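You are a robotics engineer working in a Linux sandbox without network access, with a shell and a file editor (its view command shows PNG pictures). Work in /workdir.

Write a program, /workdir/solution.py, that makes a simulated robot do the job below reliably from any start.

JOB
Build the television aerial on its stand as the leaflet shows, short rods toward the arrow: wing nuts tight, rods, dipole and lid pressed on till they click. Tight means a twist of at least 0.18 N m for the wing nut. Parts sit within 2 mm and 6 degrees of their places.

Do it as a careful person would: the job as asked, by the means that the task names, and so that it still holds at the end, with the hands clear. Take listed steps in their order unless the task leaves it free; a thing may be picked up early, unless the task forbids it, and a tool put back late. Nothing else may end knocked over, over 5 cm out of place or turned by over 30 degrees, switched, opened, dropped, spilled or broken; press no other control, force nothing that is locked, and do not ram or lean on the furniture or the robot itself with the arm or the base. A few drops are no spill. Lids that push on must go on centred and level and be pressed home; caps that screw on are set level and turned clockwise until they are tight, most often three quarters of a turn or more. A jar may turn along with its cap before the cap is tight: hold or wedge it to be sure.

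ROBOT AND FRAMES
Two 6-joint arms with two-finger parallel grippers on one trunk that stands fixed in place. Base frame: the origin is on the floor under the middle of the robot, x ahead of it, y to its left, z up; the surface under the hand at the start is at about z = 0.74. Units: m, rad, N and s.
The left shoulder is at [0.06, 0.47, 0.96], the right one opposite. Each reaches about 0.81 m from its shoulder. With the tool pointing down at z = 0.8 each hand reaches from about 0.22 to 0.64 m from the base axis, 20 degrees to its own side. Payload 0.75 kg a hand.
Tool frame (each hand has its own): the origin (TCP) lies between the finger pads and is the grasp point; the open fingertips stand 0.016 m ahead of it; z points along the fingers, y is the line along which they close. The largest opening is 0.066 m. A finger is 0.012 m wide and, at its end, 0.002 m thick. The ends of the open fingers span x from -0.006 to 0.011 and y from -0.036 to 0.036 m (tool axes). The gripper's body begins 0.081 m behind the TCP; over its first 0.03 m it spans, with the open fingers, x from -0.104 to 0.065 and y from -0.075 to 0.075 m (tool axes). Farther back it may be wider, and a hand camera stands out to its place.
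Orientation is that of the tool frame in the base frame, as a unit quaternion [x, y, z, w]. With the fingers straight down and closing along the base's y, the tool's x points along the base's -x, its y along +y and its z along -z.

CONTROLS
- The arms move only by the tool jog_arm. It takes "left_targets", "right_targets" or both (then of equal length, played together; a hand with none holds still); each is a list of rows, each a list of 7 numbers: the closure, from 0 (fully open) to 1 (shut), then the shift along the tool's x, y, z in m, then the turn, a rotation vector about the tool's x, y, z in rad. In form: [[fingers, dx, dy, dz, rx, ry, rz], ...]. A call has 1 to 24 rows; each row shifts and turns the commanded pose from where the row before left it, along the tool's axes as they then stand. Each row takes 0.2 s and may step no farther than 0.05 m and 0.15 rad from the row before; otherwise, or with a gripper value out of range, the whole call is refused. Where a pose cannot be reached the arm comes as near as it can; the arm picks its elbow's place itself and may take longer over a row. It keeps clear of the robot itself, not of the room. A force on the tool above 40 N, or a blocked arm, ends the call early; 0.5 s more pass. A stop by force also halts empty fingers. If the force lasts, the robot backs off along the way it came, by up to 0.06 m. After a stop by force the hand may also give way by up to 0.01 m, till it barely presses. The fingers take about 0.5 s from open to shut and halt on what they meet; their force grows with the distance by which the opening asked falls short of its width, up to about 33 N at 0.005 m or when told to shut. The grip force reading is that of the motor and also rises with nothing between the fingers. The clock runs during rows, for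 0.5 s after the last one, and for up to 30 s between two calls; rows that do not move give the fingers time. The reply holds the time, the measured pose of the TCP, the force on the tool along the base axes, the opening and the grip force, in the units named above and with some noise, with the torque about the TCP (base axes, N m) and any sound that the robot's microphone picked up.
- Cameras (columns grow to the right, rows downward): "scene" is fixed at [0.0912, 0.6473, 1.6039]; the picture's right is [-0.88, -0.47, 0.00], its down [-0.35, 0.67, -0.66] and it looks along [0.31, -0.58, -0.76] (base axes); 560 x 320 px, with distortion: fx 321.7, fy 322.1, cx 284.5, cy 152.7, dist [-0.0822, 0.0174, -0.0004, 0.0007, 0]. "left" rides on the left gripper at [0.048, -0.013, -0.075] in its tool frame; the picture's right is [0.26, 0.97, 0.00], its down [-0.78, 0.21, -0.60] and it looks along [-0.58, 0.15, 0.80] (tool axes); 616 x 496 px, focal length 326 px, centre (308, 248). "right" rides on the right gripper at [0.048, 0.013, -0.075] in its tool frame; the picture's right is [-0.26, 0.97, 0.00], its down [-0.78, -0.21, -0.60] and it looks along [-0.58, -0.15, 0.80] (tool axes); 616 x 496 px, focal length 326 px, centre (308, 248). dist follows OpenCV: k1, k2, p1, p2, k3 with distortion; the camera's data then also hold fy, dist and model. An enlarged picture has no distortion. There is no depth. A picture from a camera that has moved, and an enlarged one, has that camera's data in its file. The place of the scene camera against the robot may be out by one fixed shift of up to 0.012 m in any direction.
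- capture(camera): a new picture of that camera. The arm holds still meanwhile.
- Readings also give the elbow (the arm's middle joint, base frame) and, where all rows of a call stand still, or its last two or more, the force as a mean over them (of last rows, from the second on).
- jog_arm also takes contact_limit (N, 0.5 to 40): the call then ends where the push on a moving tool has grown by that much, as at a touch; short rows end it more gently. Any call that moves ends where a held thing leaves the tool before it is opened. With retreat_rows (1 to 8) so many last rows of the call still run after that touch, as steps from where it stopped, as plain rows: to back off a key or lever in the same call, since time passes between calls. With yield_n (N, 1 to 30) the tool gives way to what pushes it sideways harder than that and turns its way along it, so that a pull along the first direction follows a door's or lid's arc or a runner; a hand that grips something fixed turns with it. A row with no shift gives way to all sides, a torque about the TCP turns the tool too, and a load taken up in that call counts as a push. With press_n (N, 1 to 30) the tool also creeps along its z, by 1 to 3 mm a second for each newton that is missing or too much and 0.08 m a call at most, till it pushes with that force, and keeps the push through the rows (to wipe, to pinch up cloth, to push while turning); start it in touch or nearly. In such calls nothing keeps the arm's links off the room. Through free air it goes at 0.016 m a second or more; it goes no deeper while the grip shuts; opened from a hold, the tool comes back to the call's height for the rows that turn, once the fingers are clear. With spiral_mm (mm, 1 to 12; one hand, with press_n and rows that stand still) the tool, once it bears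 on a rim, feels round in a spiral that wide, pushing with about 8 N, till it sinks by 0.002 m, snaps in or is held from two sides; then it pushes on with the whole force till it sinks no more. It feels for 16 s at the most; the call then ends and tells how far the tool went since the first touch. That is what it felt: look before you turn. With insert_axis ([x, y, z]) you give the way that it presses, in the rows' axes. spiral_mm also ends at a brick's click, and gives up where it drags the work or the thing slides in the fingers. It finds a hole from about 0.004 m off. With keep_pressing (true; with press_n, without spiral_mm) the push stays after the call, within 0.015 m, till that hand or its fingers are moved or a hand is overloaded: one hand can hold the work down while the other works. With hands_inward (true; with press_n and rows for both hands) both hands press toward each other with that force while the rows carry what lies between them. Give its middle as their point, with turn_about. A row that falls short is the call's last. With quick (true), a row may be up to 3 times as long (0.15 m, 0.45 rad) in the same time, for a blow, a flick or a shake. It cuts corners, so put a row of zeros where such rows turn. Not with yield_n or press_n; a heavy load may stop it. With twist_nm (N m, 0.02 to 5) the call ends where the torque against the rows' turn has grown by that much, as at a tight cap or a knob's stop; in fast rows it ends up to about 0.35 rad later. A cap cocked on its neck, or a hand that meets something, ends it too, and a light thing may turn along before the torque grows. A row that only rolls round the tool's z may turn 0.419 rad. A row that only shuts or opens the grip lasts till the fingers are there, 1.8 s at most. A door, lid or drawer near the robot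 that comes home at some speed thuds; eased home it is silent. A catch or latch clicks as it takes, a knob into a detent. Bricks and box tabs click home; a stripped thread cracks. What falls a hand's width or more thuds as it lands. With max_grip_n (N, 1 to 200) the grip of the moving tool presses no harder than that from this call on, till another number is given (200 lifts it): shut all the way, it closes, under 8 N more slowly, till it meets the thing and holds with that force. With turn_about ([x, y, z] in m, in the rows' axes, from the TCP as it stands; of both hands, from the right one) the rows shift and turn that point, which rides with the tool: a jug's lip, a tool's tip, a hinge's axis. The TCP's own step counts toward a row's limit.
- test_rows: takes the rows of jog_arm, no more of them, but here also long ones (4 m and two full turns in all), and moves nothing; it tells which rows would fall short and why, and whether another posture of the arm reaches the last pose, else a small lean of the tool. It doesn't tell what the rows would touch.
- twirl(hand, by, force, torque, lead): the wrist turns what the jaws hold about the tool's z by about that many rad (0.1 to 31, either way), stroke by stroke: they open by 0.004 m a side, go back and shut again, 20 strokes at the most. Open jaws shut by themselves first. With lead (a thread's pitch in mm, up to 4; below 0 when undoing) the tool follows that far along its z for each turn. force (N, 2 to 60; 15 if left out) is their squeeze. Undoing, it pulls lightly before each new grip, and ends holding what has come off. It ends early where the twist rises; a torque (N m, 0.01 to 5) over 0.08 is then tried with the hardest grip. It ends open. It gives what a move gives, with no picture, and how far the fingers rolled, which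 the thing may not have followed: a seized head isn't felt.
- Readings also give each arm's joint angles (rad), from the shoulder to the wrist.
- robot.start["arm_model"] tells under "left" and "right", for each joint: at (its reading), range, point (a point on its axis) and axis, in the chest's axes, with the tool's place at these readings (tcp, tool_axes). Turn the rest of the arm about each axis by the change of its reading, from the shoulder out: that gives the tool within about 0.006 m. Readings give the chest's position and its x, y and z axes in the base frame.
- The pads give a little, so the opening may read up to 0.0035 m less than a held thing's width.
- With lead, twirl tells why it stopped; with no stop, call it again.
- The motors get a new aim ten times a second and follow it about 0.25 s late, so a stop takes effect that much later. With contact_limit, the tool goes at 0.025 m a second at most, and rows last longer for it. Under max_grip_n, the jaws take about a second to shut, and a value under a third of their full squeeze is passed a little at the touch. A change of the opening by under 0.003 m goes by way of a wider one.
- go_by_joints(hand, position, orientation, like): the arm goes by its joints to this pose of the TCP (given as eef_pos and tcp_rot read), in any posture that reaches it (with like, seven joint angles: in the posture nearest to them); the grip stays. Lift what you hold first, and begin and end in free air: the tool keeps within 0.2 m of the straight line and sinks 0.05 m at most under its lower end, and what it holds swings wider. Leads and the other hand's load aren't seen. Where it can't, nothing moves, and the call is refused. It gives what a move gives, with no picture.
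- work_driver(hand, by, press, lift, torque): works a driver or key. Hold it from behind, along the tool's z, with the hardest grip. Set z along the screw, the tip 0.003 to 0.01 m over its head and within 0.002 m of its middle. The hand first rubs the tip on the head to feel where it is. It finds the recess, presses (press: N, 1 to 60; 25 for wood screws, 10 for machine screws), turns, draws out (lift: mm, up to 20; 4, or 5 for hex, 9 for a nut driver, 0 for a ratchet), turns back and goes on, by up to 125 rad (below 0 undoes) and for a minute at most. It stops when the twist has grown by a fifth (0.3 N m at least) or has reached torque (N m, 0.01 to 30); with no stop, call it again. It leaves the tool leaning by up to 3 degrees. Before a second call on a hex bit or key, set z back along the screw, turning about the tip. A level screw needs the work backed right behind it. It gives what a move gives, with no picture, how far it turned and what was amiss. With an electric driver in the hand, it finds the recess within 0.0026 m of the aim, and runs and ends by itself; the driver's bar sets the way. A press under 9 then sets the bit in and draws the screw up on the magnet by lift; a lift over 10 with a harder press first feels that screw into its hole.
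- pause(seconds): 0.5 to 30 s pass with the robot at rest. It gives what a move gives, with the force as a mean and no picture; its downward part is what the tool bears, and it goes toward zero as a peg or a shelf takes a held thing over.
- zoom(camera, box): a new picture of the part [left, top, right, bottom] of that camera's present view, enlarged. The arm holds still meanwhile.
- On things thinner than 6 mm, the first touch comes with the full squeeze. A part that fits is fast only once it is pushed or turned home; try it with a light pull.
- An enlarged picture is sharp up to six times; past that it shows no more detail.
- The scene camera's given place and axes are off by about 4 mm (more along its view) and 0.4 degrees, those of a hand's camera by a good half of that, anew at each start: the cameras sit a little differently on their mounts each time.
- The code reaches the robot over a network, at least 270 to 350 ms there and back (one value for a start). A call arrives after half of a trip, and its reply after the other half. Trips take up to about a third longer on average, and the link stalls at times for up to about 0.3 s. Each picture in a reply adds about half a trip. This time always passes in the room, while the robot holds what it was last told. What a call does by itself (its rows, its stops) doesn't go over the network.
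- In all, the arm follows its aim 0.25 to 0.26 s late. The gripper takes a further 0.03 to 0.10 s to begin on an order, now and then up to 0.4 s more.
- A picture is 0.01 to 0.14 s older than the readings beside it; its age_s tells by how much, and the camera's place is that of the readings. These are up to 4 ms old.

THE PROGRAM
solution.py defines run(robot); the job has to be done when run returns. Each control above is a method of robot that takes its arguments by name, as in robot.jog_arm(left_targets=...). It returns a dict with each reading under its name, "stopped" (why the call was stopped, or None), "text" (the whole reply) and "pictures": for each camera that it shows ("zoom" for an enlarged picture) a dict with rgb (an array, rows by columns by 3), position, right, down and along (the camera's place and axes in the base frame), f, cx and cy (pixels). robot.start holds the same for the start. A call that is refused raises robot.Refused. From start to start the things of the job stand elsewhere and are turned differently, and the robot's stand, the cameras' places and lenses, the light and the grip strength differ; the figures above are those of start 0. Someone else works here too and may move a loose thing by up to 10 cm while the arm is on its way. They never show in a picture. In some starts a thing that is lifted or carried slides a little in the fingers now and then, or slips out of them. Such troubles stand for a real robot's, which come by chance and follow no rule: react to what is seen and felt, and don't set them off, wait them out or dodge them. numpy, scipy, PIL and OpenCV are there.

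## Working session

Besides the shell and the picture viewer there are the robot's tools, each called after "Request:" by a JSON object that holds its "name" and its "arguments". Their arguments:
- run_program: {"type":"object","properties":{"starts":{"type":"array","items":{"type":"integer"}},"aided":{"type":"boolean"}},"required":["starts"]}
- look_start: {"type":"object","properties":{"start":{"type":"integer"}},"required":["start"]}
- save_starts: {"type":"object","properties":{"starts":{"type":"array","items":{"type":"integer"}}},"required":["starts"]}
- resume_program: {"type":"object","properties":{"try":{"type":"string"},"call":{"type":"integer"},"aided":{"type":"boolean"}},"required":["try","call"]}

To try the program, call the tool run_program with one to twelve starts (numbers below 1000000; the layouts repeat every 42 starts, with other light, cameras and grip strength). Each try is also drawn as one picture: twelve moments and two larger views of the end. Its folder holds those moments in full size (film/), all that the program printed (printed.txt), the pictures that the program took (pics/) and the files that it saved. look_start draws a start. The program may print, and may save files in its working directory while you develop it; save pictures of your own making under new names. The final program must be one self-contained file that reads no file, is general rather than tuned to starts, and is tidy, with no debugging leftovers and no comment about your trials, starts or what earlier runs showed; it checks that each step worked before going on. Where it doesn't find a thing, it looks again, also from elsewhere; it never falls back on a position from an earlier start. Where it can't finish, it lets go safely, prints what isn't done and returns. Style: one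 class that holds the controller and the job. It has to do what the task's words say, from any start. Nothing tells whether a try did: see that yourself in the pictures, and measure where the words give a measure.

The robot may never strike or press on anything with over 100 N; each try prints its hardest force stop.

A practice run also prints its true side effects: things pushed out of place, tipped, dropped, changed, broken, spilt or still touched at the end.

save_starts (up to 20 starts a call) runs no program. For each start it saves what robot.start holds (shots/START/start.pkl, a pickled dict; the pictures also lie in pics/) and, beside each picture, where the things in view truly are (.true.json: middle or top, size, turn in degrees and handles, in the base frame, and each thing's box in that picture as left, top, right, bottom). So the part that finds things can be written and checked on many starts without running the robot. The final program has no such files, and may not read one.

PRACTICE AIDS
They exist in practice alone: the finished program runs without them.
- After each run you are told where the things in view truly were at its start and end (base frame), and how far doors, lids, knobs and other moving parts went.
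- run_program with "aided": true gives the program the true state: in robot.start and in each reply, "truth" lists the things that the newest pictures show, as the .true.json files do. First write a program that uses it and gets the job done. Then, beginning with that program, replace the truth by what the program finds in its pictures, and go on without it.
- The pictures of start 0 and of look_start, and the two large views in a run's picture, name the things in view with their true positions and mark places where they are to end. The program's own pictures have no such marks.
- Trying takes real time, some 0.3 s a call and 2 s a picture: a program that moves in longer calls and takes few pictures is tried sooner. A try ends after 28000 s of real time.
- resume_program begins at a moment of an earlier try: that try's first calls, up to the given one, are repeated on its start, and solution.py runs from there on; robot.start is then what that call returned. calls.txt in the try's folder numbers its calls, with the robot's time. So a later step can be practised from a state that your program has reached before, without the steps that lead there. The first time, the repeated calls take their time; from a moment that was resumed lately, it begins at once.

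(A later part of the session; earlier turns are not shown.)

```bash
cd /workdir; cat src/d_vision.py
```

```text
# ---------------------------------------------------------------- pictures (poses are in the camera's frame)
def make_view(picture):
    return Rec(rgb=picture['rgb'], f=picture['f'], c=np.array([picture['cx'], picture['cy']]) - 0.5,
               size=np.array(picture['rgb'].shape[1::-1]), slopes={}, maps={})


def project(view, p):
    return view.c + view.f * p[..., :2] / np.maximum(p[..., 2:], 1e-3)


def slopes(view, blur):
    if blur not in view.slopes:
        image = cv2.GaussianBlur((view.rgb.astype(np.float32) / 255) ** 0.7 * 255, (0, 0), blur)
        view.slopes[blur] = [cv2.Sobel(image, cv2.CV_32F, *d, scale=(blur + 0.5) / 8) for d in ((1, 0), (0, 1))]
    return view.slopes[blur]


def hidden(eye, points, shape):
    """Which points the shape hides from the eye, all in the shape's frame."""
    n, d = shape.planes[..., :3], shape.planes[..., 3]
    room = (d - n @ eye)[..., None].astype(np.float32)
    rate = n.astype(np.float32) @ (points - eye).T.astype(np.float32)
    t = room / np.where(np.abs(rate) < 1e-9, 1e-9, rate)
    enter = np.where(rate < -1e-9, t, 0).max(1)
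    leave = np.where(rate >= -1e-9, t, 1).min(1)
    return (enter < np.minimum(leave, 1)).any(0)


def edge_points(E, part, eye):
    """Points at the given parts of the edges E: place, direction, whether it faces the eye, whether it is on the outline."""
    t = E[:, 3:6] - E[:, :3]
    p = E[:, :3] + part[:, None] * t
    t /= np.linalg.norm(t, axis=1)[:, None]
    v = eye - p
    v /= np.linalg.norm(v, axis=1)[:, None]
    f1, f2, mid = (E[:, 6:9] * v).sum(1), (E[:, 9:12] * v).sum(1), E[:, 6:9] + E[:, 9:12]
    smooth = ~E[:, 6:9].any(1)
    rim = smooth | (f1 * f2 < 0)
    side = np.cross(t, v)
    side *= np.where((side * mid).sum(1) < 0, -1, 1)[:, None]
    out = np.where(rim[:, None], side, mid)
    out /= np.linalg.norm(out, axis=1)[:, None] + 1e-12
    return p + E[:, 12:13] * out, t, smooth | (np.maximum(f1, f2) > 0.06), rim


def samples(view, shape, C, blockers=(), count=300):
    """About count points on those edges of a shape that the view can show."""
    eye, E = inv(C)[:3, 3], shape.edges
    a, b = move(C, E[:, :3]), move(C, E[:, 3:6])
    along = a + np.linspace(0, 1, 25)[:, None, None] * (b - a)
    uv = project(view, along)
    inside = (along[..., 2] > 0.02) & (np.abs(uv - view.size / 2) < view.size / 2 + 20).all(2)
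    seen = (np.linalg.norm(np.diff(uv, axis=0), axis=2).clip(0, 200) * (inside[1:] | inside[:-1])).T
    run = np.cumsum((seen * np.maximum(E[:, 13:14], 1)).ravel())
    marks = np.arange(0.5, run[-1], max(run[-1] / (2.2 * count), 1.5))
    k = np.searchsorted(run, marks)
    before = np.r_[0, run][k]
    index, part = k // 24, (k % 24 + (marks - before) / (run[k] - before)) / 24
    p, t, keep, rim = edge_points(E[index], part, eye)
    q = move(C, p)
    keep &= (q[:, 2] > 0.02) & (np.abs(project(view, q) - view.size / 2) < view.size / 2 - 3).all(1)
    keep[keep] = ~hidden(eye, p[keep], shape)
    free = keep.sum()
    for other, U in blockers:
        D = inv(U) @ C
        keep[keep] = ~hidden(move(D, eye), move(D, p[keep]), other)
    sharp = rim | (E[index, 6:9] == E[index, 9:12]).all(1)
    weight = np.minimum(E[index, 13], 1) * np.where(sharp, 1.0, np.where(E[index, 12] > 0, 0.25, 0.6))
    return Rec(p=p[keep], t=t[keep], w=weight[keep], vague=E[index[keep], 14], share=keep.sum() / max(free, 1))


def overlapping(view, shape, C, bodies):
    """Those of the bodies that lie near a shape in the picture."""
    own = project(view, move(C, shape.corners))
    low, high = np.maximum(own.min(0) - 30, 0), np.minimum(own.max(0) + 30, view.size)
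    spans = [project(view, move(U, other.corners)) for other, U in bodies]
    return [body for body, uv in zip(bodies, spans) if (uv.max(0) > low).all() and (uv.min(0) < high).all()]


def image_edges(view, C, s):
    """Pixel places and normals of sampled edges, and how a nudge of the shape moves them along the normals."""
    q, t = move(C, s.p), s.t @ C[:3, :3].T
    d = t[:, :2] - q[:, :2] * (t[:, 2:] / q[:, 2:])
    n = np.c_[-d[:, 1], d[:, 0]] / (np.linalg.norm(d, axis=1)[:, None] + 1e-12)
    g = (np.c_[n, -(n * q[:, :2]).sum(1) / q[:, 2]] * (view.f / q[:, 2:])) @ C[:3, :3]
    return project(view, q), n, np.c_[g, np.cross(s.p, g)]


def crossings(view, uv, n, reach, blur):
    """The strongest picture edges across each point: distance along the normal, and strength from 0 to 1."""
    step = max(0.7 * blur, 0.6)
    k = np.arange(-np.ceil(reach / step) - 1, np.ceil(reach / step) + 2) * step
    x, y = [(uv[:, i:i + 1] + n[:, i:i + 1] * k).astype(np.float32) for i in (0, 1)]
    gx, gy = [cv2.remap(g, x, y, cv2.INTER_LINEAR, borderValue=0) for g in slopes(view, blur)]
    nx, ny = n[:, 0, None, None], n[:, 1, None, None]
    across, along = np.linalg.norm(gx * nx + gy * ny, axis=2), np.linalg.norm(gy * nx - gx * ny, axis=2)
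    left, mid, right = across[:, :-2], across[:, 1:-1], across[:, 2:]
    clean = np.maximum(mid - 1.5 * along[:, 1:-1] - 1.5, 0) * ((mid >= left) & (mid > right))
    place = k[1:-1] + step * 0.5 * (left - right) / np.minimum(left - 2 * mid + right, -1e-6)
    top = np.argsort(-clean, axis=1)[:, :4]
    clean = np.take_along_axis(clean, top, 1)
    return np.take_along_axis(place, top, 1).clip(-2 * reach, 2 * reach), clean / (clean + 7.0)


def fit(view, shape, C, prior, cover, reach, blockers=()):
    """Refines the pose C on the picture's edges, given a prior pose and its covariance."""
    info = np.linalg.inv(cover)
    for width in [w for w in (reach, reach / 2) if w > 3.5] + [3.0]:
        s = samples(view, shape, C, blockers)
        if len(s.p) < 12:
            return None
        uv, n, J = image_edges(view, C, s)
        D, strength = crossings(view, uv, n, width + 1, 0.8 if width < 6 else 1.5 if width < 16 else 3.0)
        W = s.w * min(1.0, 60 / s.w.sum())
        floor = np.hypot(0.5, s.vague * np.linalg.norm(J[:, :3], axis=1))
        x, away = np.zeros(6), offset(prior, C)
        for sigma in np.geomspace(width / 2, width / 5, 7):
            sigma = np.maximum(sigma, floor)
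            like = strength * np.exp(-0.5 * ((D - (J @ x)[:, None]) / sigma[:, None]) ** 2)
            share = like / (like.sum(1, keepdims=True) + 0.15) * (W / sigma ** 2)[:, None]
            H = J.T @ (share.sum(1)[:, None] * J)
            x = np.linalg.solve(H + info, J.T @ (share * D).sum(1) - info @ away)
        C = nudge(C, x)
    away = offset(prior, C)
    return Rec(C=C, H=H, away=away, score=float(like.max(1) @ W / W.sum()), odd=float(away @ info @ away), share=s.share)


def direction_maps(view, shrink):
    """Edge strength in eight directions on a coarser grid."""
    if shrink not in view.maps:
        gx, gy = slopes(view, 0.8 if shrink < 3 else 1.5)
        xx, xy, yy = (gx * gx).sum(2), (gx * gy).sum(2), (gy * gy).sum(2)
        size = np.maximum(np.sqrt(np.hypot(xx - yy, 2 * xy)) - 2.0, 0)
        size /= size + 8.0
        angle, maps = 0.5 * np.arctan2(2 * xy, xx - yy), []
        for k in range(8):
            m = np.maximum(np.cos(2 * (angle - np.float32(k * np.pi / 8))), 0)
            m = cv2.dilate(size * m * m * m, np.ones((shrink, shrink), np.uint8))
            m = cv2.resize(m, None, fx=1 / shrink, fy=1 / shrink, interpolation=cv2.INTER_AREA)
            maps.append(m - 0.6 * cv2.blur(m, (9, 9)))
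        view.maps[shrink] = np.array(maps)
    return view.maps[shrink]


def slide(view, shape, C, cells, shrink, blockers=()):
    """How well the shape's edges match at each shift in the picture, on a grid of shrink pixels."""
    s = samples(view, shape, C, blockers, 110)
    total = np.zeros((2 * cells + 1,) * 2, np.float32)
    if len(s.p) < 6:
        return total
    maps = direction_maps(view, shrink)
    uv, n, _ = image_edges(view, C, s)
    places = np.rint((uv + 0.5) / shrink - 0.5).astype(int)
    turns = np.rint(np.arctan2(n[:, 1], n[:, 0]) * 8 / np.pi).astype(int) % 8
    for (x, y), k, w in zip(places.tolist(), turns.tolist(), s.w.tolist()):
        patch = maps[k, max(y - cells, 0):y + cells + 1, max(x - cells, 0):x + cells + 1]
        top, left = max(cells - y, 0), max(cells - x, 0)
        total[top:top + patch.shape[0], left:left + patch.shape[1]] += w * patch
    return total / s.w.sum()


def peaks(score, count):
    y, x = np.nonzero((score >= cv2.dilate(score, np.ones((3, 3), np.uint8))) & (score > 0))
    return [(float(score[y[i], x[i]]), np.array([x[i], y[i]])) for i in np.argsort(-score[y, x])[:count]]


def search(view, shape, prior, cover, blockers=(), tries=4):
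    """The best fit of a shape anywhere within the covariance of its prior pose, or None."""
    blockers = overlapping(view, shape, prior, blockers)
    s = samples(view, shape, prior, blockers, 110)
    if len(s.p) < 10:
        return None
    J = image_edges(view, prior, s)[2]
    doubt = np.sqrt(np.percentile(((J @ cover) * J).sum(1), 90))
    starts = [prior]
    if doubt > 2.5 and tries:
        middle = s.p.mean(0)
        x, y, z = move(prior, middle)
        G = view.f / z * np.array([[1, 0, -x / z], [0, 1, -y / z]]) @ prior[:3, :3] @ adjoint(shift(*middle))[:3]
        shifts = G @ cover @ G.T + np.eye(2)
        gain = cover @ G.T @ np.linalg.inv(shifts)
        root = np.linalg.cholesky(cover - gain @ G @ cover + 1e-14 * np.eye(6))
        _, sizes, ways = np.linalg.svd(J @ root / np.sqrt(len(J)), full_matrices=False)
        shrink = 2 if doubt < 6 and sizes[1] < 1.5 else 3 if sizes[1] < 2.5 else 5
        cells = int(np.clip(3.2 * np.sqrt(np.linalg.eigvalsh(shifts)[1]) / shrink, 2, 50))
        grid = np.stack(np.meshgrid(*[np.arange(-cells, cells + 1.0) * shrink] * 2), -1)
        likely = np.exp(-0.02 * ((grid @ np.linalg.inv(shifts)) * grid).sum(2))
        steps, found = min(int(3.5 * sizes[0] / shrink), 9), []
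        for amount in np.linspace(-2.5, 2.5, 2 * steps + 1) if steps else [0.0]:
            bend = amount * root @ ways[0]
            score = slide(view, shape, nudge(prior, bend), cells, shrink, blockers) * likely * np.exp(-0.02 * amount ** 2)
            found += [(value, bend + gain @ grid[v, u]) for value, (u, v) in peaks(score.astype(np.float32), 3)]
        starts += [nudge(prior, x) for _, x in sorted(found, key=lambda item: -item[0])[:tries]]
    fits = [fit(view, shape, C, prior, cover, float(np.clip(2.5 * doubt, 4, 9)), blockers) for C in starts]
    return max(filter(None, fits), key=lambda f: f.score - 0.003 * f.odd, default=None)
```

```bash
cd /workdir; for d in runs/026_* runs/028_*; do echo $d $(stat -c '%y' $d/film.png | cut -c12-19) first $(ls -tr --time-style=full-iso -l $d/pics | sed -n 2p | awk '{print substr($7,1,8)}') last $(ls -t --time-style=full-iso -l $d/pics | sed -n 2p | awk '{print substr($7,1,8)}') $(tail -1 $d/calls.txt | cut -c1-40); done; nproc
```

```text
runs/026_start0 00:00:00 first 00:00:00 last 00:00:00 32 84.5 s capture
runs/026_start1 00:00:00 first 00:00:00 last 00:00:00 31 85.0 s capture
runs/026_start10 00:00:00 first 00:00:00 last 00:00:00 31 86.7 s capture
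runs/026_start12 00:00:00 first 00:00:00 last 00:00:00 31 86.5 s capture
runs/026_start13 00:00:00 first 00:00:00 last 00:00:00 31 84.9 s capture
runs/026_start14 00:00:00 first 00:00:00 last 00:00:00 31 86.8 s capture
runs/026_start16 00:00:00 first 00:00:00 last 00:00:00 31 85.7 s capture
runs/026_start19 00:00:00 first 00:00:00 last 00:00:00 31 84.7 s capture
runs/026_start2 00:00:00 first 00:00:00 last 00:00:00 32 85.8 s capture
runs/026_start6 00:00:00 first 00:00:00 last 00:00:00 31 83.4 s capture
runs/026_start7 00:00:00 first 00:00:00 last 00:00:00 31 87.2 s capture
runs/026_start9 00:00:00 first 00:00:00 last 00:00:00 31 82.9 s capture
runs/028_start1 00:00:00 first 00:00:00 last 00:00:00 205 675.2 s jog_arm
runs/028_start2 00:00:00 first 00:00:00 last 00:00:00 667 2102.0 s jog_arm
runs/028_start3 00:00:00 first 00:00:00 last 00:00:00 608 1837.3 s capture
2
```

```bash
cd /workdir; grep -hE "^\[[0-9]+\] (touch|wiggled|z |push|mount|SCREW|NUT)" runs/028_start[23]/log.txt | cut -c1-200 | head -70; grep -h "reply" runs/028_start3/log.txt | cut -c1-260 | sort -t']' -k2 | uniq -f1 | head -20
```

```text
[59] mount boom left cost 0.0 ['stand']
[70] touch [ 1.   2.1 27.5  0.1 -0.1 -0.1] F [4.6, -3.5, 12.3] M [0.25, 0.22, 0.08] w 0.0145 32.9 lag [  2.  -2. -20.  -3.  13.   2.] tool [463.8 113.7 880.3]
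[71] wiggled [ 1.   1.8 27.5  0.4 -0.5 -0.3] F [-3.5, 3.2, 4.0] M [-0.21, -0.09, 0.02] w 0.0145 33.2 lag [ -2.  -9. -11.   0.   2.  -5.] tool [463.4 113.8 880.2]
[72] z 18 [ 1.2  2.2 27.1  1.5 -1.  -0.1] F [1.5, -0.5, 17.8] M [0.18, 0.34, 0.02] w 0.0145 32.9 lag [ -1. -24. -19.  -1.  12.  -5.] tool [463.4 113.9 880. ]
[73] push 0 [ 1.1  2.1 27.   1.6 -1.1 -0.1] F [3.4, -2.5, 19.5] M [0.15, 0.35, 0.0] w 0.0145 33.8 lag [ -1. -31. -20.  -2.   8.  -5.] tool [463.3 113.9 879.9]
[89] mount clamp left cost 0.0 ['boom', 'stand']
[103] touch [ 1.3 -0.6 10.3 -0.3  0.1  0.3] F [2.2, -1.4, 12.6] M [0.23, 0.22, 0.02] w 0.0216 32.9 lag [-5. -6. -8.  1. 13. -6.] tool [460.7 118.7 871.8]
[104] wiggled [ 0.3 -1.4 10.1 -0.8  0.3  0.4] F [0.0, 0.8, 7.3] M [0.01, 0.04, -0.04] w 0.0216 32.6 lag [ -2. -10.  -7.  -3.   4.  -1.] tool [461.3 117.8 871.7]
[105] z 3 [-1.9 -0.6  4.9 -0.2  0.4 -0.1] F [-3.0, 3.0, 0.9] M [0.07, 0.02, -0.01] w 0.0216 33.6 lag [ -1. -12.   1.  -3.  -0.   2.] tool [460.9 115.6 866.4]
[106] z -2 [-1.6 -0.6 -2.7 -0.6  0.8  0. ] F [4.6, -5.1, 3.6] M [0.02, 0.05, 0.01] w 0.0216 33.3 lag [  1. -10. -11.   3.  -2.  -3.] tool [460.9 116.  858.8]
[107] push 0 [-1.9 -0.3 -3.7 -0.6  0.9  0. ] F [5.8, -5.2, 4.4] M [0.04, 0.1, 0.03] w 0.0216 33.2 lag [  2. -15. -12.   4.  -7.  -3.] tool [460.6 115.8 857.8]
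[123] mount nut 3 left cost 0.0 ['boom', 'stand', 'clamp']
[140] touch [ 1.4  1.1  2.8  0.4 -0.7  0.1] F [5.7, -3.5, 12.9] M [0.12, 0.22, 0.01] w 0.0137 32.7 lag [ -1. -10. -18.  -6.   6.   8.] tool [461.3  94.8 876.5]
[141] wiggled [ 1.6  1.   2.5  0.4 -1.   0.1] F [6.6, -4.9, 12.9] M [0.1, 0.14, 0.01] w 0.0137 32.7 lag [ -2. -12. -16.  -3.   3.   1.] tool [461.2  94.6 876.2]
[145] SCREW nut 3 left cost 0.1 room 3.4 lean 5
[147] NUT nut 3 None False
[259] mount nut 2 left cost 0.5 ['boom', 'stand', 'clamp']
[275] touch [ 2.9 -3.5  1.7 -1.4  0.   1.1] F [4.4, 0.8, 9.3] M [0.12, 0.03, 0.02] w 0.0131 32.7 lag [-10.  -4. -20.  -4.   6.  14.] tool [462.8  95.6 875.3]
[276] wiggled [ 2.8 -3.4  1.6 -1.6  0.5  1.3] F [3.9, 0.2, 7.8] M [0.07, 0.06, 0.06] w 0.013 33.1 lag [-12. -10. -13.   5.  -2.   5.] tool [462.7  95.7 875.1]
[280] SCREW nut 2 left cost 0.1 room 3.6 lean 5
[282] NUT nut 2 None False
[533] mount nut 1 left cost 0.0 ['boom', 'stand', 'clamp']
[550] touch [-2.2  1.  13.   0.8  1.1 -0.1] F [-16.6, 17.6, 29.2] M [-0.06, 0.0, -0.05] w 0.0137 32.7 lag [ -8. -83. -13.  -5.  21.  -1.] tool [456.8  91.9 887.7]
[551] wiggled [-2.4  0.8 14.2  1.1  1.  -0.1] F [-1.6, 2.6, 8.0] M [-0.05, 0.03, -0.03] w 0.0137 33.3 lag [0. 0. 0. 0. 0. 0.] tool [457.1  92.2 888.9]
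[555] SCREW nut 1 left cost 0.1 room 3.7 lean 5
[557] NUT nut 1 None False
[95] mount boom left cost 0.6 ['stand']
[106] touch [ 0.1 -0.2 24.2  0.4 -0.4  0.3] F [7.0, -6.6, -1.1] M [0.1, 0.13, 0.0] w 0.014 32.4 lag [-1. 30. -9.  3.  9.  5.] tool [457.6  19.3 877.7]
[107] wiggled [ 0.2 -0.  21.6  0.6 -0.6 -0.1] F [3.9, -4.3, -1.3] M [0.07, 0.05, -0.03] w 0.014 33.2 lag [-3. 29.  2.  5. -3. -7.] tool [457.7  19.3 875.1]
[108] z 18 [ 0.1 -0.4 17.9  0.  -0.2  0.2] F [-6.9, 5.5, -0.5] M [-0.05, -0.03, 0.0] w 0.014 33.2 lag [ -1. -13.  16.   8. -11.  -5.] tool [457.5  19.3 871.4]
[109] z 13 [ 0.3  0.3 14.3  0.3 -0.1  0.3] F [0.6, -0.4, 1.5] M [0.11, 0.12, -0.05] w 0.014 33.3 lag [-0. -9. -8.  5.  6.  6.] tool [458.1  19.1 867.8]
[110] z 8 [ 0.3 -0.   8.6  0.3 -0.3 -0.2] F [0.5, -1.9, 1.2] M [0.19, 0.07, -0.01] w 0.014 32.7 lag [  1.  -5. -17.   4.  16.   1.] tool [457.8  19.2 862.1]
[111] z 3 [-0.1 -0.4  2.8  0.3 -0.4 -0. ] F [1.0, -0.6, 1.7] M [0.15, 0.08, -0.03] w 0.014 32.9 lag [ -0.  -3. -20.   6.  20.  -6.] tool [457.5  19.5 856.3]
[112] z -2 [-0.4 -0.2 -0.   0.1 -0.2  0.2] F [-6.9, 6.2, 1.6] M [0.11, -0.04, 0.02] w 0.014 32.8 lag [ -0. -12.   2.   9.   7.  -5.] tool [457.7  19.8 853.5]
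[113] push 0 [-0.4 -0.2 -0.   0.1 -0.2  0.2] F [-2.7, 2.2, 4.3] M [0.24, 0.16, -0.01] w 0.014 33.4 lag [  0. -17.  -4.  10.   6.  -5.] tool [457.7  19.8 853.5]
[129] mount clamp left cost 0.5 ['boom', 'stand']
[137] touch [-1.9  0.3 10.4  0.2  0.1 -0.1] F [-7.7, 7.0, -0.9] M [0.0, -0.04, -0.01] w 0.0218 33.0 lag [ 1. -7. -5. -3. 12. -0.] tool [458.5  27.2 868.7]
[138] wiggled [-1.9 -1.2  3.8 -0.3 -0.1 -0. ] F [2.0, -2.8, 0.5] M [0.07, 0.09, -0.01] w 0.0218 33.5 lag [-4. -2. -5.  7.  0. -7.] tool [457.1  27.2 862.2]
[139] z 3 [-1.7  0.2  3.3 -0.  -0.1  0.4] F [0.2, 1.4, 3.5] M [0.13, 0.17, -0.07] w 0.0218 33.5 lag [ -7.  -2. -13.  10.  14.  -4.] tool [458.4  27.1 861.6]
[140] z -2 [-1.6  1.1  0.1  0.6 -0.1  0.1] F [-0.8, 2.2, 12.0] M [0.18, 0.28, -0.09] w 0.0218 33.2 lag [ -8.  -1. -20.   4.  26.   1.] tool [459.1  27.  858.4]
[141] push 0 [-1.4  1.1  0.1  0.9 -0.3  0. ] F [-6.3, 9.3, 10.6] M [-0.1, 0.01, 0.05] w 0.0218 33.3 lag [ -7. -13. -14.   6.  12.  -2.] tool [459.   26.9 858.4]
[158] mount nut 1 left cost 1.3 ['boom', 'stand', 'clamp']
[169] touch [-1.1  0.1  3.4  0.3  0.4  0.1] F [-4.9, 7.4, 2.5] M [-0.06, 0.07, -0.06] w 0.014 33.2 lag [ -3. -14.   5.  17.  -1. -14.] tool [455.3  -1.1 878.9]
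[170] wiggled [-3.3  0.4  3.2  0.6  1.2 -0.1] F [-1.4, 2.7, 1.7] M [-0.19, -0.04, -0.12] w 0.014 33.3 lag [ -3. -12.  -1.   5.  -2.  -7.] tool [456.9  -2.2 878.6]
[174] SCREW nut 1 right cost 1.6 room 2.4 lean 15
[179] NUT nut 1 None False
[431] mount nut 3 right cost 0.5 ['boom', 'stand', 'clamp']
[444] touch [-0.2 -0.4  1.2 -0.   0.   0.2] F [1.7, 2.1, 1.9] M [-0.11, 0.11, 0.0] w 0.0137 33.4 lag [ -3.  -4. -22.   3.  14.   9.] tool [456.3 -10.8 875.4]
[445] wiggled [-1.4 -0.2 -1.5  0.3  0.3  0.2] F [-0.7, -1.2, 2.7] M [0.01, 0.03, -0.02] w 0.0137 32.9 lag [ -2.  -3. -13.  -3.   1.   5.] tool [456.9  -9.9 872.7]
[449] SCREW nut 3 right cost 1.6 room 2.3 lean 15
[451] NUT nut 3 6.1 False
[476] NUT nut 3 3.8 False
[498] NUT nut 3 None True
[463]    reply jog_arm stopped in row 11 (right hand): the held thing left the tool; the commanded pose is now the measured one ['stopped in row 11 (right hand): the held thing left the tool; the commanded pose is now the measured one']
[488]    reply jog_arm stopped in row 11 (right hand): the torque grew by the amount asked; the commanded pose is now the measured one ['stopped in row 11 (right hand): the torque grew by the amount asked; the commanded pose is now the measured one']
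```

```bash
cd /workdir; cat src/t7.py | head -50; cat dev/ed.py
```

```text
exec(open('/workdir/src/tcommon.py').read())
def wiggle(b, h, radius=0.0015, n=8, sink=0.0):
    J = np.diag([1, 1, 1, 0.01, 0.01, 0.01]) @ adjoint(shift(*PAD)) @ jacobian(h, b.q[h]); R = b.pose(h)[:3, :3]
    path = []
    for k in range(n + 1):
        a = 2 * np.pi * k / (n - 1); d = np.array([np.cos(a), np.sin(a), 0]) * radius * (k < n) - UP * sink * min(1, (k + 1) / 3)
        path.append(b.q[h] + np.insert(np.linalg.lstsq(np.delete(J, 1, 1), np.r_[R.T @ d, 0, 0, 0], rcond=None)[0], 1, 0))
    b.follow(h, path)

def frozen(b, h, path, limit=0.03):
    turns = np.array(path)[:, 1] - b.q[h][1]
    if np.abs(turns).max() > limit: return path
    out = []
    for q, amount in zip(path, turns):
        J = np.diag([1, 1, 1, 0.01, 0.01, 0.01]) @ adjoint(shift(*PAD)) @ jacobian(h, q)
        out.append(q + amount * np.insert(np.linalg.lstsq(np.delete(J, 1, 1), J[:, 1], rcond=None)[0], 1, -1))
    return out
def stroke(b, h, A, G, a0, a1, z0, z1, closure=None, **o):
    n = int(np.ceil(abs(a1 - a0) / 0.145)); at = lambda s: A @ frame(rz(a0 + s * (a1 - a0)), (0, 0, z0 + s * (z1 - z0))) @ G
    path = [b.joints_for(h, at(k / n)) for k in range(1, n + 1)]
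    path = frozen(b, h, path); path[0] = b.q[h] + np.clip(path[0] - b.q[h], -0.1, 0.1)
    ok = b.follow(h, path, closure, **o); log('   off', mm(offset(at(1), b.pose(h))))
    return ok
def run(robot):
    b = start(robot); h = 'left'; nut = 'nut 2'
    T = lambda: show_truth(b, h, 'nut', above=0.8)
    if not hasattr(b, 'rel'):
        G = grip_pose([0, 0, 5], np.pi)
        pick(b, h, nut, grip_pose([0, 0, 5], 0. if b.joints_for(h, b.pose(nut) @ grip_pose([0, 0, 5], 0.)) is not None else np.pi), 0.0145); b.checkpoint('nut held')
        best = min(np.arange(0, 6.28, 0.05), key=lambda a: abs(((q := b.joints_for(h, b.pose('boom') @ frame(rz(a), (-0.025, 0, 0.024)) @ inv(b.nodes[nut].T))) is None) * 100 or q[5] - 1.6))
        b.rel = frame(rz(best), (-0.025, 0, 0.018))
        goal = hover(b, h, nut, 'boom', b.rel, 0.0072, ('clamp', 'stand')); b.checkpoint('hover')
        b.glide(h, goal(0.005)); state(b, h, f'down {where(b, nut, "boom", b.rel)}'); T()
        wiggle(b, h, sink=0.002); state(b, h, f'wiggled {where(b, nut, "boom", b.rel)}'); T()
        b.loosen(nut, spread(1, 1, 1, 3, 3, 3)); v = b.picture(h)
        for n in ('clamp', 'boom', nut): b.locate(v, n)
        log('at', where(b, nut, 'boom', b.rel)); b.checkpoint('nut set')
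    A = b.pose('boom') @ b.rel; G = inv(b.nodes[nut].T); z = 0.005
    for k in range(14):
        ok = stroke(b, h, A, G, 0, -np.pi, z, max(z - 0.0005, 0), twist_nm=0.25); state(b, h, f'stroke {k} {ok}'); T()
        if not ok: break
        z = max(z - 0.0005, 0)
        if k == 0: G = grip_pose([0, 0, 6], round(heading(G @ inv(frame(DOWN))) / np.pi) * np.pi)
        b.set_fingers(h, 0.042); stroke(b, h, A, G, -np.pi, 0, z, z); b.set_fingers(h, 0); state(b, h, 'gripped')
        if b.width(h) < 0.005: break
    b.picture(h); b.checkpoint('end')
def sub(path, a, b, n=1):
    path='/workdir/src/'+path if '/' not in path else path
    s=open(path).read(); assert s.count(a)==n, (path, a, s.count(a)); open(path,'w').write(s.replace(a,b))
def between(path, a, b, new):
    path='/workdir/src/'+path if '/' not in path else path
    s=open(path).read(); i=s.index(a); j=s.index(b,i) if b else len(s); open(path,'w').write(s[:i]+new+s[j:])
```

```bash
cd /workdir; sed -n '/^\[449\] SCREW/,/^\[498\] NUT/p' runs/028_start3/log.txt | grep -E "stroke|tighten|NUT|TRUTH|reply" | cut -c1-230
```

```text
[451] NUT nut 3 6.1 False
[452]    TRUTH {'name': 'wing nut', 'centre': [0.457, -0.027, 0.85], 'yaw': -179.0, 'tilt': 151, 'foot_top_z': [0.833, 0.867]}
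[452]    TRUTH {'name': 'wing nut', 'centre': [0.46, 0.0, 0.865], 'yaw': 73.0, 'tilt': 0, 'foot_top_z': [0.856, 0.875]}
[458] stroke 0 twist 0.11 off [ -1.7   4.5   3.2  -0.5  -0.6 106.7] F [-0.7, 2.1, 5.4] M [-0.15, -0.03, 0.09] w 0.0184 2.5 lag [  3.   2. -21.   3.  10. -13.] tool [454.4  -3.2 872.4]
[459]    TRUTH {'name': 'wing nut', 'centre': [0.46, 0.0, 0.865], 'yaw': -6.0, 'tilt': 0, 'foot_top_z': [0.856, 0.875]}
[461] stroke 1 twist 0.07 off [ -1.5   3.2   3.3  -0.4  -0.6 107.1] F [1.0, 2.6, 2.6] M [-0.13, -0.03, 0.05] w 0.0186 2.2 lag [  2.   2. -22.   2.  11.  -1.] tool [455.4  -4.1 872.2]
[463]    reply jog_arm stopped in row 11 (right hand): the held thing left the tool; the commanded pose is now the measured one ['stopped in row 11 (right hand): the held thing left the tool; the commanded pose is now the measured
[463] stroke 2 twist 0.00 off [-0.9  3.5  4.  -0.4 -0.6 98.9] F [0.8, 0.0, 0.7] M [-0.13, 0.07, 0.0] w 0.0177 0.0 lag [0. 0. 0. 0. 0. 0.] tool [454.8  -4.3 871.4]
[464] tighten twist 0.05 off [ -1.1   4.    4.   -0.5  -0.5 102.8] F [2.2, 2.1, 0.3] M [-0.15, 0.06, 0.04] w 0.0178 0.1 lag [  0.   0.  -1.   2.  -0. -14.] tool [454.6  -3.8 871.5]
[465] tighten twist 0.02 off [ -1.9   4.    4.   -0.8  -0.6 107.3] F [2.5, 4.0, -0.1] M [-0.02, 0.11, 0.05] w 0.0177 0.1 lag [  0.  -0.   1.   4.  -5. -15.] tool [455.   -3.1 871.7]
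[466] tighten twist 0.07 off [ -1.9   4.1   4.   -0.7  -0.7 111.6] F [-1.1, 0.8, -0.6] M [0.0, -0.02, 0.07] w 0.0182 1.9 lag [  1.  -0.   1.   1.  -5. -18.] tool [454.9  -3.1 871.7]
[467] tighten twist 0.08 off [ -2.3   4.5   3.8  -0.8  -0.6 116.1] F [-1.0, -0.9, 0.1] M [-0.07, -0.04, 0.06] w 0.0188 1.9 lag [  2.  -0.   0.   2.  -5. -20.] tool [454.8  -2.6 872. ]
[468] tighten twist 0.07 off [ -2.8   4.7   3.8  -1.   -0.6 120.6] F [0.0, 0.5, 1.8] M [-0.06, -0.09, 0.04] w 0.0185 2.0 lag [  1.  -0.  -0.   4.  -7. -23.] tool [454.9  -2.1 872.1]
[469] tighten twist 0.11 off [ -3.3   4.8   3.7  -1.1  -0.6 125.2] F [2.2, 3.9, 2.7] M [-0.17, 0.03, 0.1] w 0.0184 2.0 lag [  2.  -0.  -1.   4.  -8. -22.] tool [455.1  -1.7 872.4]
[470] tighten twist 0.09 off [ -3.8   4.9   4.1  -1.4  -0.7 130.1] F [6.8, 8.4, 5.3] M [-0.16, 0.04, 0.08] w 0.0181 1.8 lag [  2.   0.  -0.   4. -12. -17.] tool [455.4  -1.1 872.1]
[471] tighten twist 0.08 off [ -4.    5.1   3.8  -1.4  -0.7 134.2] F [-0.4, -0.1, 1.7] M [0.05, -0.2, 0.04] w 0.0181 2.2 lag [  3.  -1.   0.   3. -12. -24.] tool [455.3  -0.9 872.4]
[476] NUT nut 3 3.8 False
[477]    TRUTH {'name': 'wing nut', 'centre': [0.46, 0.0, 0.864], 'yaw': -38.0, 'tilt': 0, 'foot_top_z': [0.855, 0.874]}
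[483] stroke 0 twist 0.11 off [ -2.2   4.8   3.2  -0.5  -1.1 106.6] F [3.9, 6.8, 8.0] M [-0.07, -0.1, 0.08] w 0.0193 4.1 lag [  5. -11.  -1.   5. -11. -24.] tool [454.1  -2.2 872.6]
[484]    TRUTH {'name': 'wing nut', 'centre': [0.461, 0.001, 0.864], 'yaw': -175.0, 'tilt': 0, 'foot_top_z': [0.854, 0.873]}
[486] stroke 1 twist 0.07 off [ -3.1 -18.1  -1.9   0.3  -3.1 108.1] F [12.4, 1.2, 6.3] M [-0.2, 0.09, 0.06] w 0.0173 0.0 lag [-25. -14. -11. -21.  -8. -18.] tool [472.6 -15.9 877.2]
[488]    reply jog_arm stopped in row 11 (right hand): the torque grew by the amount asked; the commanded pose is now the measured one ['stopped in row 11 (right hand): the torque grew by the amount asked; the commanded pose is no
[488] stroke 2 twist -0.03 off [  6.4 -12.4   3.1   2.   -0.8 102.1] F [-6.1, -5.4, 0.6] M [0.05, -0.01, -0.03] w 0.0198 6.3 lag [0. 0. 0. 0. 0. 0.] tool [463.2 -18.9 870. ]
[489] tighten twist 0.17 off [  6.8 -12.5   3.    2.2  -0.8 105.2] F [-6.7, -8.3, 0.0] M [-0.01, -0.1, 0.15] w 0.0192 5.7 lag [  0.  -0.  -0.  -2.   3. -24.] tool [463.1 -19.3 870. ]
[490] tighten twist 0.21 off [  7.2 -12.9   3.1   2.3  -0.9 109.5] F [0.1, -1.1, 6.6] M [-0.24, 0.17, 0.21] w 0.0196 6.6 lag [ -0.   0.  -0.  -3.   5. -29.] tool [463.2 -19.9 869.9]
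[491] tighten twist 0.24 off [  7.9 -13.4   2.9   2.5  -0.8 113.9] F [-8.6, -9.6, -0.1] M [-0.13, -0.12, 0.2] w 0.0197 6.3 lag [ -1.  -0.   0.  -3.   8. -33.] tool [463.2 -20.7 869.9]
[492] tighten twist 0.34 off [  8.2 -13.9   3.2   2.6  -0.9 118.4] F [-2.0, -5.5, 7.1] M [-0.23, 0.15, 0.34] w 0.0202 7.9 lag [ -2.   0.   0.  -3.   9. -37.] tool [463.5 -21.2 869.4]
[493] tighten twist 0.42 off [  9.  -14.3   2.8   2.9  -1.  122.5] F [-11.3, -13.3, 1.6] M [-0.17, -0.05, 0.4] w 0.0204 9.2 lag [ -2.  -1.   2.  -5.  12. -43.] tool [463.3 -22.1 869.6]
[498] NUT nut 3 None True
```

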